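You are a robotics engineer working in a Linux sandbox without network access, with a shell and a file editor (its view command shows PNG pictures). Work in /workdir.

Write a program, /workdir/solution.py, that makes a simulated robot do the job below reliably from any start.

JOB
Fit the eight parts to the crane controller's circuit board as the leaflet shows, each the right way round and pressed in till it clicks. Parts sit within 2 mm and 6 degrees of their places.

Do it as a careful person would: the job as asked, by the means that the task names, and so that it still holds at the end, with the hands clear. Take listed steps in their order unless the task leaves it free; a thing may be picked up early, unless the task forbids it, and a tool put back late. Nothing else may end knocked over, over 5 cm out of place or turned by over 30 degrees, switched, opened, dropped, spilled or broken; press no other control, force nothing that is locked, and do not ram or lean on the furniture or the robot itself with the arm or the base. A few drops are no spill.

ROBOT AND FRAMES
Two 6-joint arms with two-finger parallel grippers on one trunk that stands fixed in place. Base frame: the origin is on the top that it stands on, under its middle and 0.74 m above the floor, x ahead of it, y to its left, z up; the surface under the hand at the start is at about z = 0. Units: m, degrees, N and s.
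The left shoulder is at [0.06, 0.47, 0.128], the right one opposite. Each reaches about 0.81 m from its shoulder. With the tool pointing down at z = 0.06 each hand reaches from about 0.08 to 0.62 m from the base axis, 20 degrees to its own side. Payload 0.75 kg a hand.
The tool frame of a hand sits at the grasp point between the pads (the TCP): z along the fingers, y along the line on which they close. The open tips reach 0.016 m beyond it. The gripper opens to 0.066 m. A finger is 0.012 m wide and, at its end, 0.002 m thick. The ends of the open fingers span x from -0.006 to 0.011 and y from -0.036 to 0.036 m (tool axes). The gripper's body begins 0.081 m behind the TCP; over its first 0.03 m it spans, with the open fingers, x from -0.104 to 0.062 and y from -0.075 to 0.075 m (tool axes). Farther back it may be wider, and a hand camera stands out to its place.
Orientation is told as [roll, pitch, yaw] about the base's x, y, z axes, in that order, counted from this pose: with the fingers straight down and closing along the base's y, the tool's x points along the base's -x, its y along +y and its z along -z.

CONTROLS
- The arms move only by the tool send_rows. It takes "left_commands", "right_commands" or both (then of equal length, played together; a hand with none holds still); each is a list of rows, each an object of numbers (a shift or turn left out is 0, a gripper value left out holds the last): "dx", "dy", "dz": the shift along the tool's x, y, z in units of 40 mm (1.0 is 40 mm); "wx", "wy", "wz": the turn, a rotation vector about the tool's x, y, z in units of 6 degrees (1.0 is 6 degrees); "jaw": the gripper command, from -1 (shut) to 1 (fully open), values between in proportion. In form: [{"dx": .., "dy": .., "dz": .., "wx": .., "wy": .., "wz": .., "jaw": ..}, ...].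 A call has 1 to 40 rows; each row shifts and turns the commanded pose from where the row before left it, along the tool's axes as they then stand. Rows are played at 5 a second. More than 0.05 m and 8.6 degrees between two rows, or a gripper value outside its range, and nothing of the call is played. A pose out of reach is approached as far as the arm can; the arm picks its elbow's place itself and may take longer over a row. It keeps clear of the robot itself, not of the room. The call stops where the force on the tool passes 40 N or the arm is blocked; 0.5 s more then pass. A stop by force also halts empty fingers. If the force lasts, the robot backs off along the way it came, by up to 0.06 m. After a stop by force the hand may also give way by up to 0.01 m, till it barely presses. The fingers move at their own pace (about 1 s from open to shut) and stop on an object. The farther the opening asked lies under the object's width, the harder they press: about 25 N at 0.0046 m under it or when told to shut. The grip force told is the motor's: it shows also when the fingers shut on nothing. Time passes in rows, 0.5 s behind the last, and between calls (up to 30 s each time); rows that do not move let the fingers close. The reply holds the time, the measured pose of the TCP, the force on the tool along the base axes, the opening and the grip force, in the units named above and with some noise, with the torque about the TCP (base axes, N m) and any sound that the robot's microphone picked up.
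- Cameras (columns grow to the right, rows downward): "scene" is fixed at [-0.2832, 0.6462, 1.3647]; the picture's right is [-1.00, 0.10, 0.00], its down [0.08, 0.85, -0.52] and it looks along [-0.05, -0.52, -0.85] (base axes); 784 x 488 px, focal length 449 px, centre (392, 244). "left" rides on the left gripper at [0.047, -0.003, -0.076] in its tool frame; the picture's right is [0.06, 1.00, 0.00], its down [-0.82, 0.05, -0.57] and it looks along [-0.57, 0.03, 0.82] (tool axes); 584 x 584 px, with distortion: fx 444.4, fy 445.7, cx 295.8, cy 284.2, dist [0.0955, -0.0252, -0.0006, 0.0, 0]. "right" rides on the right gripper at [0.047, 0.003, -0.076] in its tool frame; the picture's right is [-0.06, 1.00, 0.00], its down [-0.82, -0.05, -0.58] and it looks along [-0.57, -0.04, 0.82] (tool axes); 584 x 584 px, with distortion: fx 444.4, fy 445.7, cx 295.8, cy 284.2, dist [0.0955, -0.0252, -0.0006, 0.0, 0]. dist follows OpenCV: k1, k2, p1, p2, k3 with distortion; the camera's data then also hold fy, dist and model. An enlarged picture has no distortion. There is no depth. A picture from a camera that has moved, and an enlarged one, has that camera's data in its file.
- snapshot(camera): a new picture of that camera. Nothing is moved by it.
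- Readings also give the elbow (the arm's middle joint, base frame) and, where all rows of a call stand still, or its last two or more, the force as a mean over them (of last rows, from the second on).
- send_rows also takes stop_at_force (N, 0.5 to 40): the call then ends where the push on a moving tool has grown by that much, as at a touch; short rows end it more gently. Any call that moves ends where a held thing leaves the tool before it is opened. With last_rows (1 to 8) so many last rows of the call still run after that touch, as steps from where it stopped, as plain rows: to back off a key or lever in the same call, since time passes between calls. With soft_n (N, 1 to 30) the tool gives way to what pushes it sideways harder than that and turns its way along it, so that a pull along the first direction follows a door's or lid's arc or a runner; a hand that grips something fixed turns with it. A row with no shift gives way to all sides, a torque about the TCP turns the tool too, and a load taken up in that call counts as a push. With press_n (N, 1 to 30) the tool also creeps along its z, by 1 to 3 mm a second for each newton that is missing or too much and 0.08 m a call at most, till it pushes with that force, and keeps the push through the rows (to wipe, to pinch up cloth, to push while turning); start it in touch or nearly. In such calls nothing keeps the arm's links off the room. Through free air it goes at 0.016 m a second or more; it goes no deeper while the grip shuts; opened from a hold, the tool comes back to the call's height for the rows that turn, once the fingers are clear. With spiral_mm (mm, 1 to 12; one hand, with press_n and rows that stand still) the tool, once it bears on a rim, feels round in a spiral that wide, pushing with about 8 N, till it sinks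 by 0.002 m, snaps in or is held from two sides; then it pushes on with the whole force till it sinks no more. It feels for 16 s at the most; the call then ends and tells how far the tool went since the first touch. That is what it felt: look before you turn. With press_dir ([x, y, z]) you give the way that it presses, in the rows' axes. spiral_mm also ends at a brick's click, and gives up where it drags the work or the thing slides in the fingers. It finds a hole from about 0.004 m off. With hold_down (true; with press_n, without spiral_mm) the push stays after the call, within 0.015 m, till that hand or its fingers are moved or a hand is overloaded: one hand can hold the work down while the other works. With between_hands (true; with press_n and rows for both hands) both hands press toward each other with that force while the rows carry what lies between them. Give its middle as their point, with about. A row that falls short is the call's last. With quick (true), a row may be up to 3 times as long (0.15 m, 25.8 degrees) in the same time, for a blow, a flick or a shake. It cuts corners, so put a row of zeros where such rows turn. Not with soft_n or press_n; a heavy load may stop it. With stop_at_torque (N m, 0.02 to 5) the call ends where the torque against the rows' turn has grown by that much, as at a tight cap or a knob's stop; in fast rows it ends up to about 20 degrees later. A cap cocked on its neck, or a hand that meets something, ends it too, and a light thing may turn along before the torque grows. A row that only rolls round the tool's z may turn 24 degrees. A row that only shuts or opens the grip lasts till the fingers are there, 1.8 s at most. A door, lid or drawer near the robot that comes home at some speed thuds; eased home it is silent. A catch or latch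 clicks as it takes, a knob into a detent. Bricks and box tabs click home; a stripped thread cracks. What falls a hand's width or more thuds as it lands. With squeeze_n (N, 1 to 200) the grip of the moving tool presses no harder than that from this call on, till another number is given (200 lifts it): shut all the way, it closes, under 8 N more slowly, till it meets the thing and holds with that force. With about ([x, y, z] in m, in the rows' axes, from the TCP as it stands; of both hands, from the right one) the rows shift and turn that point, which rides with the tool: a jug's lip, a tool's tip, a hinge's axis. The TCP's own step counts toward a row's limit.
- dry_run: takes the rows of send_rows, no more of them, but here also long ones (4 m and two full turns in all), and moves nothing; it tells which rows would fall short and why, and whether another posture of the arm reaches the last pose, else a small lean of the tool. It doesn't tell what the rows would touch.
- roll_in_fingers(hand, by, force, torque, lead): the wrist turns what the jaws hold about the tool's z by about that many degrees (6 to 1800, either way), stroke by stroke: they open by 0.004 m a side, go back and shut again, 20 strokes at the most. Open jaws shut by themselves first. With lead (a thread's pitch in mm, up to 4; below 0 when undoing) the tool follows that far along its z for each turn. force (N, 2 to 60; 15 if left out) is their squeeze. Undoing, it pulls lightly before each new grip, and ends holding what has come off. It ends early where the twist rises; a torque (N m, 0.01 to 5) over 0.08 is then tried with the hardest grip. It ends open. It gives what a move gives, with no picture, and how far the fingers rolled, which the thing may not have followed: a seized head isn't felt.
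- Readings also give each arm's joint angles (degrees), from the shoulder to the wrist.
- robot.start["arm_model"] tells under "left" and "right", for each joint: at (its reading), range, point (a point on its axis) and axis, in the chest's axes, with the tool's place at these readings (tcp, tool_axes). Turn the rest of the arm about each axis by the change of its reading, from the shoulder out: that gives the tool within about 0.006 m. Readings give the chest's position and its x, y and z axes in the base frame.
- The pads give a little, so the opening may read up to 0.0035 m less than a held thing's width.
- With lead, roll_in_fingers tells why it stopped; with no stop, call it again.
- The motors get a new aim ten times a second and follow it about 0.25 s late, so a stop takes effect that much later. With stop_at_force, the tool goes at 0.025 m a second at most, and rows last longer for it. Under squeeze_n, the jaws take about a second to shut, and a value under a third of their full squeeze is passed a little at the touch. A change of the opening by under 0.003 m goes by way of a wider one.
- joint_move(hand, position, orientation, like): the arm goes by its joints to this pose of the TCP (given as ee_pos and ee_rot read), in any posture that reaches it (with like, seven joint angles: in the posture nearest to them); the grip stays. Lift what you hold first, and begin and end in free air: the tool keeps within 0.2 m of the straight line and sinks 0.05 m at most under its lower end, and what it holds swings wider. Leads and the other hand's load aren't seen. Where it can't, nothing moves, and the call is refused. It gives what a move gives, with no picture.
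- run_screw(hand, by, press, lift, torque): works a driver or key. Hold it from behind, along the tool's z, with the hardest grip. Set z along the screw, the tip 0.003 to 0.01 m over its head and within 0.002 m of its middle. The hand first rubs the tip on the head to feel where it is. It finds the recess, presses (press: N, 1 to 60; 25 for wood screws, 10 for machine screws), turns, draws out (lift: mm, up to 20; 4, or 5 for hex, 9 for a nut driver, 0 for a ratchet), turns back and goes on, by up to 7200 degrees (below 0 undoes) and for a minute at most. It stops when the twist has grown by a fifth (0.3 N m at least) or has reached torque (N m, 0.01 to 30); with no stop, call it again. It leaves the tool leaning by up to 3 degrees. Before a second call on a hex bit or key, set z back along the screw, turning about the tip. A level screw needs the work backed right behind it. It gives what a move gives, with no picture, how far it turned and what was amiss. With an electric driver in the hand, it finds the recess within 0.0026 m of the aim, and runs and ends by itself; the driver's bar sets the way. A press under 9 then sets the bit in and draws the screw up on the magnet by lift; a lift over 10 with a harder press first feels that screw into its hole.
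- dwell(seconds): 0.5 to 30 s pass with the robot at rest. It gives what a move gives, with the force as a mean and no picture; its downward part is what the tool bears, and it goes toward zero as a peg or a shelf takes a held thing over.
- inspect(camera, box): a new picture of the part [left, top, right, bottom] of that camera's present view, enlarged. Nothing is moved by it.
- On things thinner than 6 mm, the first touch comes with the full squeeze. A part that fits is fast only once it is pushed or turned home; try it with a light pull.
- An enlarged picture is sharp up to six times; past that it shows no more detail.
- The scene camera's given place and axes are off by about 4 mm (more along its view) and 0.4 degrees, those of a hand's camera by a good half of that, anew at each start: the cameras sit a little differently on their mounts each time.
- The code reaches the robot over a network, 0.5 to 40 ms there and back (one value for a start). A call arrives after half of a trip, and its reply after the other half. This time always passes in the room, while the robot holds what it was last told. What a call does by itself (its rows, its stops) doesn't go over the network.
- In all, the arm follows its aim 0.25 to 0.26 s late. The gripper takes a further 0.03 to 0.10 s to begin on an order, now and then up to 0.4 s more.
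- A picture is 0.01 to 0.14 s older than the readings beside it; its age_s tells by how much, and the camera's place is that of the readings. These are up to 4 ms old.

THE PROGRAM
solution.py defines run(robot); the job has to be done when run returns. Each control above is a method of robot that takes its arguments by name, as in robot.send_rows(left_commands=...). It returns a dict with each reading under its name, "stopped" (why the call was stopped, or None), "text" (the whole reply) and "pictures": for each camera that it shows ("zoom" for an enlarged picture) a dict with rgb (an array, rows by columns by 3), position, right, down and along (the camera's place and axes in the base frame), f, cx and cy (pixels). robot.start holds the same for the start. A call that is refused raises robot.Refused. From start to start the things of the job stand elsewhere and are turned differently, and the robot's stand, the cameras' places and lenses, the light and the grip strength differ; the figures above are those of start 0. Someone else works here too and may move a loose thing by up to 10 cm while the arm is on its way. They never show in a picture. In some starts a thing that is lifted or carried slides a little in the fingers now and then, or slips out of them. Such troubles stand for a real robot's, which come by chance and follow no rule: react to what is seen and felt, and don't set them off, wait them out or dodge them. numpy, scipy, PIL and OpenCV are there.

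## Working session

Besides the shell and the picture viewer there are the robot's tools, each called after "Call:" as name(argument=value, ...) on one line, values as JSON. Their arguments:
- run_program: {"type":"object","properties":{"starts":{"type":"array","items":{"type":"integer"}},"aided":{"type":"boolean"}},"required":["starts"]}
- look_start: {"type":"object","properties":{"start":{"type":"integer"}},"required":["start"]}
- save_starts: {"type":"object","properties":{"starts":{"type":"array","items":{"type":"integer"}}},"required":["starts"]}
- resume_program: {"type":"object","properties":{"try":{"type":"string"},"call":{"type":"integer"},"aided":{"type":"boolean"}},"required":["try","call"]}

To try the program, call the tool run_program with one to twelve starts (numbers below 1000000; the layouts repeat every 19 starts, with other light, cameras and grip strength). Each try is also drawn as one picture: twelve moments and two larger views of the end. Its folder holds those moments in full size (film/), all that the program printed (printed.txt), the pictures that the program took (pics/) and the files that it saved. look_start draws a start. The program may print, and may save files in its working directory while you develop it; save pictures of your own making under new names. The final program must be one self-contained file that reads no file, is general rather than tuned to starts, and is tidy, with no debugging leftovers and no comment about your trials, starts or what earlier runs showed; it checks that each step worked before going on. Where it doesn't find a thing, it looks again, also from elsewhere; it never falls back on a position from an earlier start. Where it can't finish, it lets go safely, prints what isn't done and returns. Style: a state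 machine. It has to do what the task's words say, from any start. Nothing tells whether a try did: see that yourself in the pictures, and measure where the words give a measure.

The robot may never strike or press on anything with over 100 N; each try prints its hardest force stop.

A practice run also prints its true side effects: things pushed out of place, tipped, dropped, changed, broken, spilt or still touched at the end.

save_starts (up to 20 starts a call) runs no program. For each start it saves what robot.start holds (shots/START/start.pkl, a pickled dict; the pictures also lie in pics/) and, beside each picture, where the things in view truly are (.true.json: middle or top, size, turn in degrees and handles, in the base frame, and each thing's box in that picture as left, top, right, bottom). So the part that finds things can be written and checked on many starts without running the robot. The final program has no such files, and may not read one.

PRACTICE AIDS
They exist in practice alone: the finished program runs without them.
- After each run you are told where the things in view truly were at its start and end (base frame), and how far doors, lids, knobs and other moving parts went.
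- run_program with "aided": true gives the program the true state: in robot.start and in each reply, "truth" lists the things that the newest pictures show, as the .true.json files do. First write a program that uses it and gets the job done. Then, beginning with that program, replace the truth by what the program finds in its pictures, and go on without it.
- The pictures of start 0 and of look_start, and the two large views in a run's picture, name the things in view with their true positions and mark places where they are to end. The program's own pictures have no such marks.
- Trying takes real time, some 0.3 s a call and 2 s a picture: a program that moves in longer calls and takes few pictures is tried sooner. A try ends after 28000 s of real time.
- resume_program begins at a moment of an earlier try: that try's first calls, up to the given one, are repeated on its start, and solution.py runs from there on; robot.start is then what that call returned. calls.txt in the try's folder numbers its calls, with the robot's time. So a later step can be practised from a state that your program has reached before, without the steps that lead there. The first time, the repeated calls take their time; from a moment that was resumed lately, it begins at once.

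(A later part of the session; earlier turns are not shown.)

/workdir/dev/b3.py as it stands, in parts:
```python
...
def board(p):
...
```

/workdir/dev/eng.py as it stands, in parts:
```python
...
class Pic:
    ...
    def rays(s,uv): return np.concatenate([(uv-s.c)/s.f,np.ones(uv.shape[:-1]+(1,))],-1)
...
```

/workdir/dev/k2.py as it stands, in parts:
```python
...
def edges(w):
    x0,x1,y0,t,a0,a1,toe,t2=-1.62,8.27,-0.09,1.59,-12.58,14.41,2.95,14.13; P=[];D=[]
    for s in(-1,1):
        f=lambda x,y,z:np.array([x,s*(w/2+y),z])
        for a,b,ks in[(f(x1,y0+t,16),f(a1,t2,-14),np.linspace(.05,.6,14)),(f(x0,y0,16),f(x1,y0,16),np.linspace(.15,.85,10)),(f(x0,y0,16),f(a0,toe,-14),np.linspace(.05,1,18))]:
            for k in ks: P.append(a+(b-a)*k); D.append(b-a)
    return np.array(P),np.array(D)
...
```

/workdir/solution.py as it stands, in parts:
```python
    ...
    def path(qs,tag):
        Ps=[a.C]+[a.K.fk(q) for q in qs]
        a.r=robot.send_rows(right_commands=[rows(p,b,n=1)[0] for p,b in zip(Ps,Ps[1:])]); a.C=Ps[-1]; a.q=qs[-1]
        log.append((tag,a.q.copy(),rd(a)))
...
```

View /workdir/v/a.png

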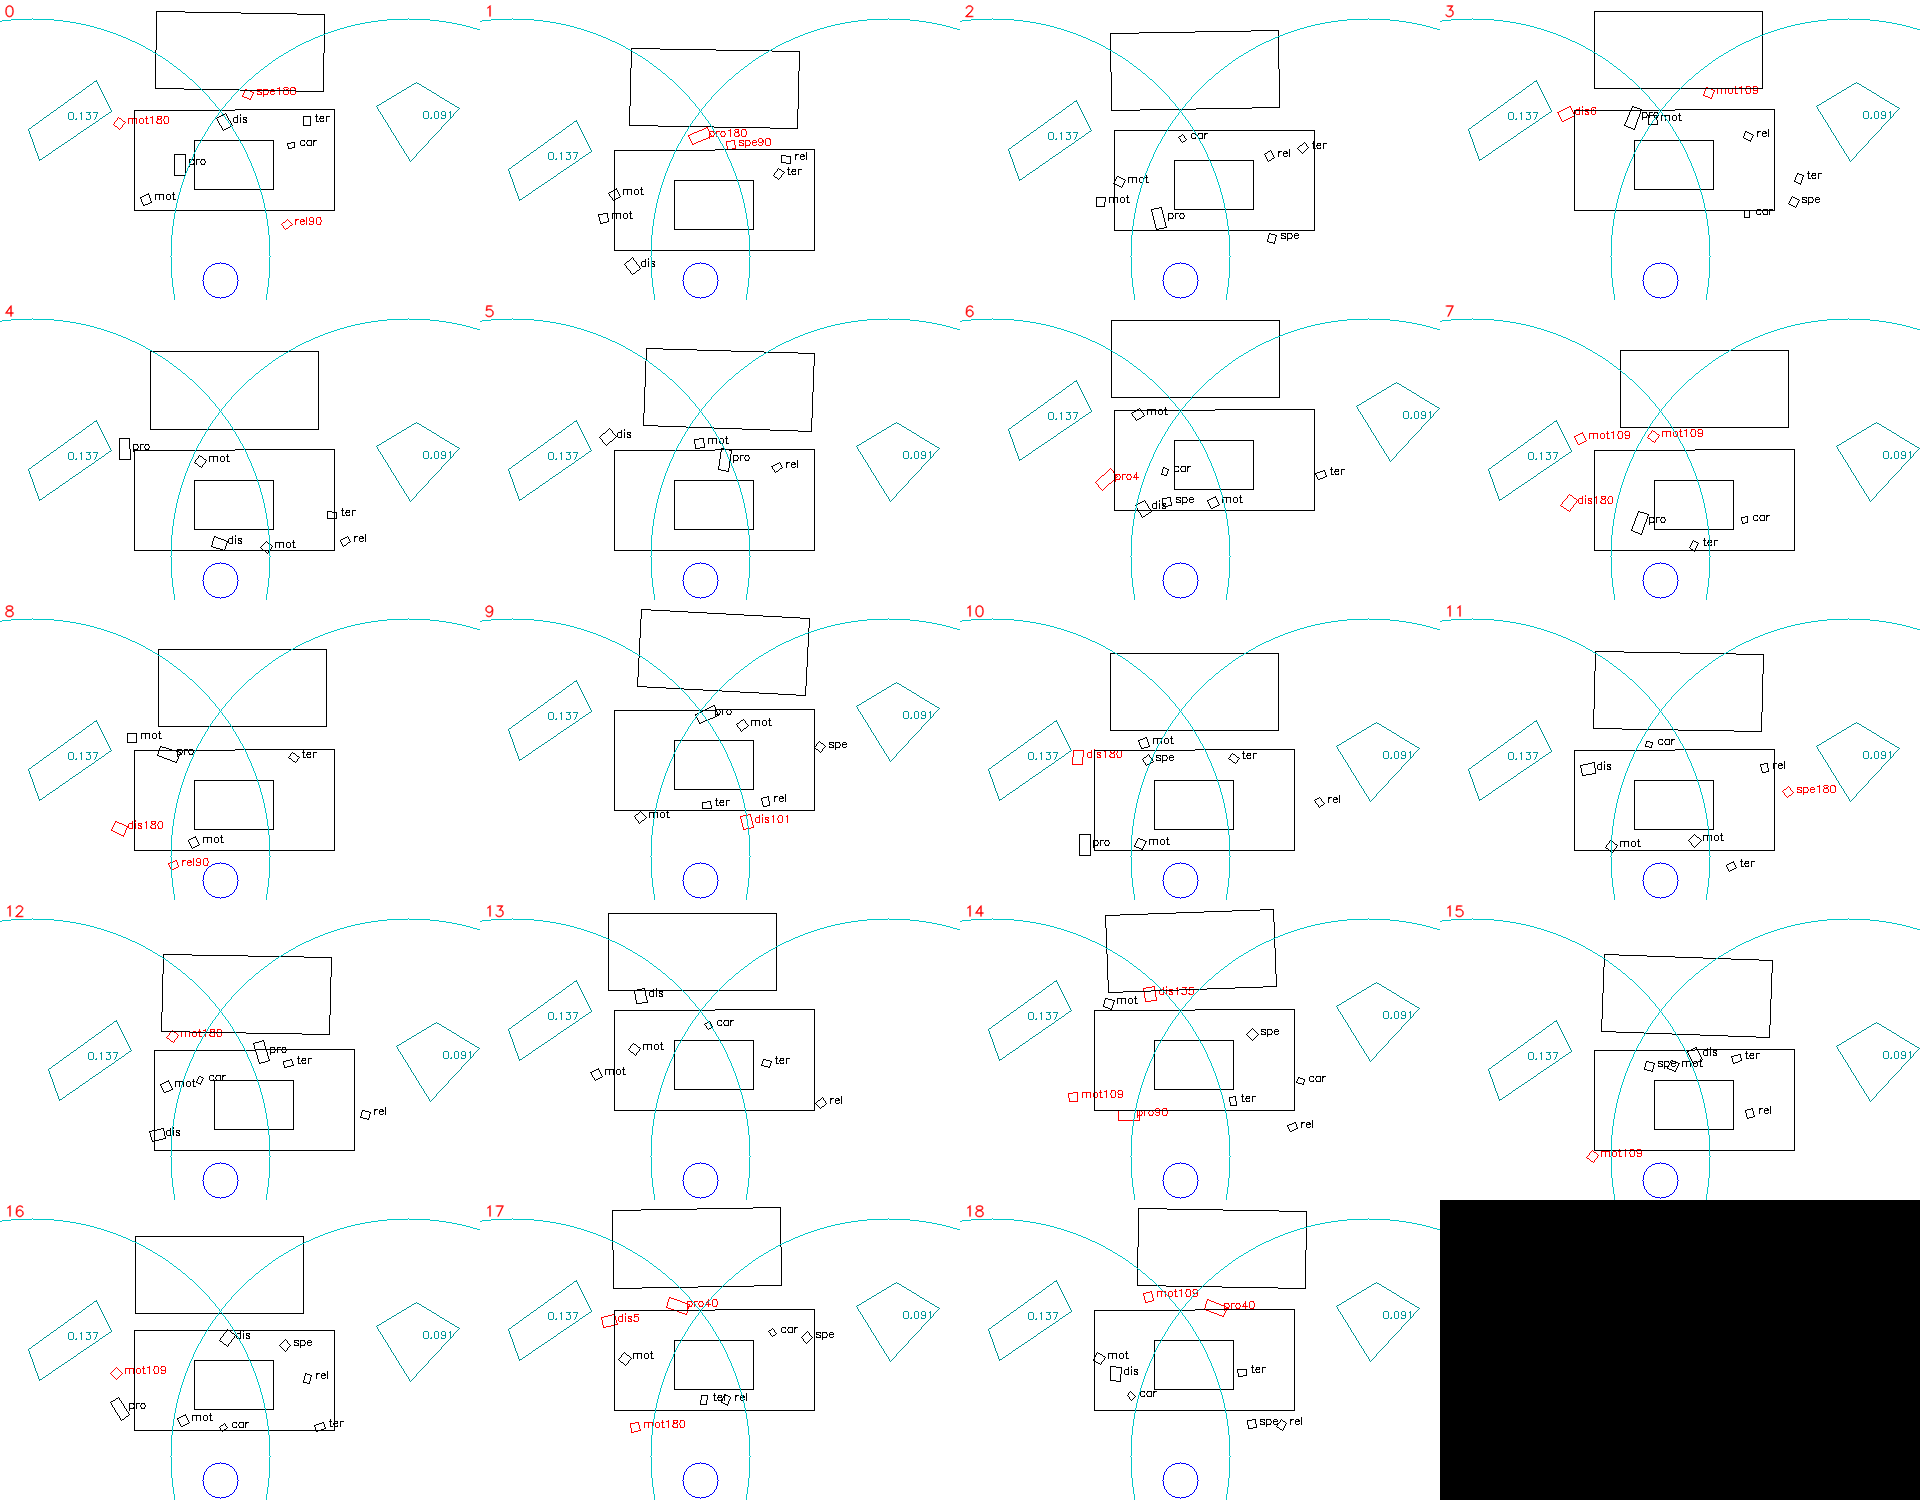

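```bash
mkdir -p /workdir/src && cd /workdir && cat > src/a_geom.py <<'E'
"""Fits the eight parts to the crane controller's circuit board.

Lengths are in mm, angles in degrees, and poses are 4 x 4 matrices in the base frame unless
their name says otherwise. The hand cameras find the board and the parts by laying solid
models over their pictures; the same sightings calibrate the arms. The state machine is Job.
"""
import itertools

import cv2
import numpy as np
from scipy.optimize import least_squares
from scipy.spatial import ConvexHull
from scipy.spatial.transform import Rotation

# ---------------------------------------------------------------- geometry

X, Y, Z = np.eye(3)
DOWN = np.diag([-1.0, 1.0, -1.0])


def pose(rot=np.eye(3), pos=(0, 0, 0)):
    rot, pos = np.asarray(rot, float), np.asarray(pos, float)
    out = np.zeros(np.broadcast_shapes(rot.shape[:-2], pos.shape[:-1]) + (4, 4))
    out[..., :3, :3], out[..., :3, 3], out[..., 3, 3] = rot, pos, 1
    return out


def shift(pos):
    return pose(pos=pos)


inv = np.linalg.inv
norm = np.linalg.norm


def unit(v):
    return v / np.maximum(norm(v, axis=-1, keepdims=True), 1e-12)


def carry(m, points):
    """The points, given in the frame m, in the frame that m is given in."""
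    return points @ m[:3, :3].T + m[:3, 3]


def spin(vector):
    """Rotation matrices from rotation vectors."""
    vector = np.asarray(vector, float)
    flat = Rotation.from_rotvec(vector.reshape(-1, 3), degrees=True).as_matrix()
    return flat.reshape(vector.shape + (3,))


def spin_of(rot):
    flat = Rotation.from_matrix(rot.reshape(-1, 3, 3)).as_rotvec(degrees=True)
    return flat.reshape(rot.shape[:-1])


def angle(a, b):
    return np.degrees(np.arccos(np.clip((unit(a) * unit(b)).sum(-1), -1, 1)))


def align(a, b):
    """The least rotation that takes the direction a to b."""
    axis = np.cross(a, b)
    if norm(axis) < 1e-9:
        axis = np.cross(a, [0.3, 0.5, 0.8])
    return spin(unit(axis) * angle(a, b))


def wrap(degrees):
    return (degrees + 180) % 360 - 180


def heading(v):
    return np.degrees(np.arctan2(v[..., 1], v[..., 0]))


def nudge(m, step, centre=(0, 0, 0)):
    """The pose m turned by step[:3] about its point `centre` and shifted by step[3:]."""
    pivot, rot = carry(m, np.asarray(centre, float)), spin(step[:3])
    return pose(rot, pivot + step[3:] - rot @ pivot) @ m


def step_between(a, b, centre=(0, 0, 0)):
    """The step by which nudge takes the pose a to b."""
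    centre = np.asarray(centre, float)
    return np.r_[spin_of(b[:3, :3] @ a[:3, :3].T), carry(b, centre) - carry(a, centre)]


def between(a, b, count):
    """Poses along the straight line from a (left out) to b."""
    step = step_between(a, b)
    return np.array([nudge(a, step * k / count) for k in range(1, count + 1)])


def ring(count):
    a = np.arange(count) * 2 * np.pi / count
    return np.c_[np.cos(a), np.sin(a)]


def box(x, y, length, width, low, high, material, chamfer=0):
    """A solid is the hull of some corners, with a material. The chamfer is at the foot."""
    layers = [(high, 0)] + ([(low + chamfer, 0), (low, chamfer)] if chamfer else [(low, 0)])
    return np.array([(x + a * (length / 2 - cut), y + b * (width / 2 - cut), z)
                     for z, cut in layers for a in (-1, 1) for b in (-1, 1)]), material


def cylinder(x, y, diameter, low, high, material, sides=12, chamfer=0):
    """The chamfer is at the top."""
    layers = [(low, 0)] + ([(high - chamfer, 0), (high, chamfer)] if chamfer else [(high, 0)])
    return np.vstack([np.c_[ring(sides) * (diameter / 2 - cut) + [x, y], np.full(sides, z)]
                      for z, cut in layers]), material


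def planes_of(corners):
    planes = ConvexHull(corners).equations
    return planes[np.unique(planes.round(5), axis=0, return_index=True)[1]]


class Shape:
    """Convex solids, with points spread along their edges."""

    def __init__(self, solids, spacing):
        self.solids = solids
        self.planes = [planes_of(corners) for corners, _ in solids]
        self.material = np.array([material for _, material in solids] + ["ground"])
        self.corners = np.vstack([corners for corners, _ in solids])
        self.centre = (self.corners.min(0) + self.corners.max(0)) / 2
        self.radius = norm(self.corners - self.centre, axis=1).max()
        points, along = [], []
        for corners, _ in solids:
            hull = ConvexHull(corners)
            for i, neighbours in enumerate(hull.neighbors):
                for j in neighbours[neighbours > i]:
                    if hull.equations[i, :3] @ hull.equations[j, :3] < 0.9999:
                        a, b = corners[np.intersect1d(hull.simplices[i], hull.simplices[j])]
                        count = max(1, round(norm(b - a) / spacing))
                        points += [a + (b - a) * (k + 0.5) / count for k in range(count)]
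                        along += [b - a] * count
        self.points, self.along = np.array(points), unit(np.array(along))

    def cast(self, eye, rays):
        """Depth, solid (-1 for none) and face normal of what each ray meets first."""
        depth, solid = np.full(len(rays), np.inf), np.full(len(rays), -1)
        normal = np.zeros((len(rays), 3))
        for k, planes in enumerate(self.planes):
            slope = planes[:, :3] @ rays.T
            slope[slope == 0] = 1e-12
            reach = -(planes[:, :3] @ eye + planes[:, 3])[:, None] / slope
            entries = np.where(slope < 0, reach, -np.inf)
            entry, leave = entries.max(0), np.where(slope > 0, reach, np.inf).min(0)
            hit = np.flatnonzero((entry < leave) & (entry < depth) & (entry > 0))
            depth[hit], solid[hit] = entry[hit], k
            normal[hit] = planes[entries[:, hit].argmax(0), :3]
        return depth, solid, normal
E
cat > src/b_model.py <<'E'


# ---------------------------------------------------------------- the kit

# The board's frame lies on the middle of its top, x along it toward the power socket.
# A part's frame lies under its middle, with the board's axes once it is fitted.
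BOARD_HEIGHT = 24.6
WOOD_HEIGHT = 14.0
SOCKET_HEIGHT = 7.0


def headers(row, long, short, height=10.0):
    return [box(0, row, long, 5, 0, height, "black", 1.2),
            box(0, -row, short, 5, 0, height, "black", 1.2)]


def socket(x, y, length, width, wall=1.6):
    return ([box(x, y + s * (width - wall) / 2, length, wall, 0, SOCKET_HEIGHT, "black")
             for s in (-1, 1)] +
            [box(x + s * (length - wall) / 2, y, wall, width - 2 * wall, 0, SOCKET_HEIGHT, "black")
             for s in (-1, 1)])


def header_sockets(x, y, row, long, short):
    return socket(x, y + row, long + 4.2, 9.2) + socket(x, y - row, short + 4.2, 9.2)


def power_socket(y):
    walls = [(65.35, 67.2, -12.15, 12.15), (67.2, 76.85, 10.3, 12.15), (67.2, 76.85, -12.15, -10.3),
             (76.85, 79.1, 2.8, 12.15), (76.85, 79.1, -12.15, -2.8), (79.1, 81, -12.15, 12.15)]
    return [box((a + b) / 2, y + (c + d) / 2, b - a, d - c, 0, SOCKET_HEIGHT, "green")
            for a, b, c, d in walls]


BOARD_SOLIDS = (
    [box(0, 0, 180, 110, -1.6, 0, "board")]
    + header_sockets(-55, -26, 10.5, 40, 26) + header_sockets(-55, 28, 10.5, 26, 16)
    + header_sockets(0, 28, 8.5, 20, 10) + header_sockets(0, -26, 8.5, 20, 10)
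    + header_sockets(38, 28, 7, 14, 8) + power_socket(28) + socket(72, -26, 16.3, 19.3, 1.7)
    + [box(38, -26, 13.7, 13.7, 0, 6.9, "metal"), cylinder(38, -26, 6, 6.9, 17.6, "shaft", 12, 1)]
    + [cylinder(a * 85.2, b * 50.1, 5.3, 0, 1.3, "metal", 10) for a in (-1, 1) for b in (-1, 1)]
    + [box(-78 + 9 * k, -3, 3.4, 1.8, 0, 1, "black") for k in range(18)])


class Kind(Shape):
    """A kind of part.

    colour: the material that it is told by. weight: its centre of gravity.
    twins: by how many turns about its z it looks and fits the same (0 for all).
    holds: for turning it over, (closing axis, width, x or y across, z) of places to pinch.
    grips: for fitting it, (closing axis, width, height of the fingertips).
    """

    def __init__(self, name, solids, colour, weight, holds, grips, twins=1):
        super().__init__(solids, 1.0)
        self.name, self.colour, self.weight = name, colour, np.array(weight, float)
        self.holds, self.grips, self.twins = holds, grips, twins
        self.materials = sorted(set(self.material[:-1]))
        self.marked = [m for m in self.materials if m not in ("metal", "wire")]
        self.hull = self.corners[ConvexHull(self.corners).vertices]
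        self.top = self.corners[:, 2].max()
        self.outlines = None

    def apart(self, a, b):
        """The angle between two rotations of the part, as far as it shows."""
        d = a.T @ b
        if self.twins == 0:
            return angle(d[2], Z)
        trace = max(np.trace(d), 2 * d[2, 2] - np.trace(d)) if self.twins == 2 else np.trace(d)
        return np.degrees(np.arccos(np.clip((trace - 1) / 2, -1, 1)))


SCREWS = (-7.6, -2.53, 2.53, 7.6)
PROCESSOR = Kind(
    "processor module",
    headers(10.5, 40, 26) + [
        box(0, 0, 52, 26, 10, 11.6, "blue"), box(8.2, 0, 17.8, 14.8, 11.6, 14.4, "metal"),
        box(-10, 0, 6, 6, 11.6, 12.8, "black"), box(-22.4, 0, 7, 7.5, 11.6, 15.3, "metal")],
    "blue", (0, 0.5, 8.5),
    holds=[(1, 26, u, 6.5) for u in (-7, 0, 7)] + [(0, 52, u, 10.8) for u in (-5, 0, 5)],
    grips=[(1, 26, 6.0)])
DISPLAY = Kind(
    "display module",
    headers(10.5, 26, 16) + [
        box(0, 0, 34, 26, 10, 11.6, "black"), box(0, 0, 30, 17, 11.6, 19.6, "metal"),
        box(0, 0, 28.5, 15.2, 19.6, 19.8, "black")],
    "black", (0, 0.3, 12.0),
    holds=[(1, 26, 0, 7), (0, 34, 0, 10.8)],
    grips=[(1, 17, 13.0), (0, 30, 13.0)])
DRIVER = Kind(
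    "motor driver",
    headers(8.5, 20, 10) + [box(0, 0, 22, 22, 10, 11.6, "red"), box(0, 0, 14.1, 14, 11.6, 13.9, "metal")]
    + [box(3.22 * k, 0, 1.2, 14, 13.9, 23.9, "metal") for k in range(-2, 3)],
    "red", (0, 0.5, 12.5),
    holds=[(1, 22, 0, 8.5), (0, 22, 0, 10.8)],
    grips=[(1, 14, 15.0), (0, 14, 15.0)])
RELAY = Kind(
    "relay",
    headers(7, 14, 8, 8.9) + [box(0, 0, 17, 21, 8.9, 27, "orange")],
    "orange", (0, 0, 16.5),
    holds=[(1, 21, 0, 17), (0, 17, 0, 17)],
    grips=[(1, 21, 14.5), (0, 17, 14.5)])
PLUG = Kind(
    "terminal plug",
    [box(0, 0, 8.8, 20, 0, 7.8, "green", 1), box(5.65, 0, 2.5, 4.7, 0.5, 7.8, "green"),
     box(0.5, 0, 15.4, 22, 7.8, 21.5, "green")]
    + [cylinder(-1.5, y, 3.6, 21.5, 21.9, "metal", 8) for y in SCREWS]
    + [box(8.3, y, 0.2, 3.1, 11.3, 15.8, "black") for y in SCREWS],
    "green", (0.4, 0, 12.0),
    holds=[(1, 22, 0.5, 14), (0, 15.4, 0, 14)],
    grips=[(1, 22, 12.0), (0, 15.4, 12.0)])
FUSE = Kind(
    "cartridge fuse",
    [box(0, 0, 12, 15, 0, 20.5, "rose", 1), box(0, 0, 13, 16, 20.5, 22, "metal"),
     box(0, 0, 1.8, 9.5, 22, 22.3, "wire")],
    "rose", (0, 0, 11.3),
    holds=[(1, 15, 0, 11), (0, 12, 0, 11)],
    grips=[(1, 15, 12.0), (0, 12, 12.0)], twins=2)
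KNOB = Kind(
    "speed knob",
    [cylinder(0, 0, 19.6, 0, 14.6, "yellow", 24), cylinder(0, 0, 14.8, 14.6, 15, "black", 16),
     cylinder(0, 0, 6.4, -0.05, 0, "hole")],
    "yellow", (0, 0, 7.6),
    holds=[(1, 20, 0, 7.5)],
    grips=[(1, 20, 5.0)], twins=0)
KINDS = (PROCESSOR, DISPLAY, DRIVER, RELAY, PLUG, FUSE, KNOB)


class Slot:
    """A place on the board. `mouth` is how far above its seat the part begins to enter."""

    def __init__(self, kind, x, y, z=0.0, mouth=SOCKET_HEIGHT):
        self.kind, self.seat, self.mouth = kind, shift([x, y, z]), mouth
        self.filled = False


def leaflet_steps():
    return [Slot(PROCESSOR, -55, -26), Slot(DISPLAY, -55, 28), Slot(DRIVER, 0, 28),
            Slot(DRIVER, 0, -26), Slot(RELAY, 38, 28), Slot(PLUG, 72, 28), Slot(FUSE, 72, -26),
            Slot(KNOB, 38, -26, 7.5, 10.1)]


# ---------------------------------------------------------------- the gripper

TIP = np.array([3.3, 0.0, 16.0])
# Sections through a finger: z, least and greatest x, inner and outer y beyond half the opening.
FINGER = np.array([[16, -1.6, 8.3, -0.1, 1.6], [-14, -12.6, 14.4, 2.95, 14.1],
                   [-38, -26, 24, 4, 26], [-70, -28, 28, 4, 45]])


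def finger_section(k, width, side):
    z, left, right, inner, outer = FINGER[k]
    return np.array([(x, side * (width / 2 + y), z)
                     for x, y in ((left, inner), (right, inner), (right, outer), (left, outer))])


def finger_solids(width):
    return [np.vstack([finger_section(k, width, side), finger_section(k + 1, width, side)])
            for side in (-1, 1) for k in range(len(FINGER) - 1)]
E
python - <<'E'
import pickle,sys
sys.path.insert(0,'/workdir/dev')
p,good,views=pickle.load(open('/workdir/v/bfit2.pkl','rb')); print({k:round(v,2) for k,v in p.items()})
E
```

```text
{'h': np.float64(6.7), 'w': np.float64(1.63), 'sw': np.float64(9.16), 'tz': np.float64(-8.47), 'tt': 3.0, 'dy': np.float64(28.01), 'cy': np.float64(-25.97), 'x1': np.float64(-55.01), 'x2': np.float64(0.03), 'x3': np.float64(38.03), 'x4': np.float64(72.03), 'r1': np.float64(10.49), 'r2': np.float64(8.5), 'r3': np.float64(7.0), 'r4': np.float64(10.5), 'dl': np.float64(30.24), 'ds': np.float64(20.28), 'hl': np.float64(24.27), 'hs': np.float64(14.19), 'rl': np.float64(18.31), 'rs': np.float64(12.25), 'cl': np.float64(44.17), 'cs': np.float64(30.11), 'ph': np.float64(6.71), 'px0': np.float64(65.35), 'px1': np.float64(81.0), 'py': np.float64(24.31), 'pw': np.float64(1.85), 'pix': np.float64(76.84), 'pk': np.float64(5.63), 'pkx': np.float64(79.13), 'fh': np.float64(6.8), 'fx': np.float64(16.29), 'fy': np.float64(19.29), 'fw': np.float64(1.73), 'pot': np.float64(13.65), 'poth': np.float64(6.92), 'sd': np.float64(5.99), 'sh': np.float64(17.6), 'sch': np.float64(1.78), 'bx': 180.0, 'by': np.float64(109.95), 'bt': 1.6, 'scx': np.float64(85.19), 'scy': np.float64(50.13), 'scd': np.float64(5.26), 'sch2': np.float64(1.27), 'tx': np.float64(194.18), 'ty': np.float64(122.27), 'smx': np.float64(3.45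), 'smy': np.float64(1.77), 'smh': np.float64(0.27), 'sm0': np.float64(-78.0), 'smp': np.float64(9.0), 'smY': np.float64(-2.96)}
```

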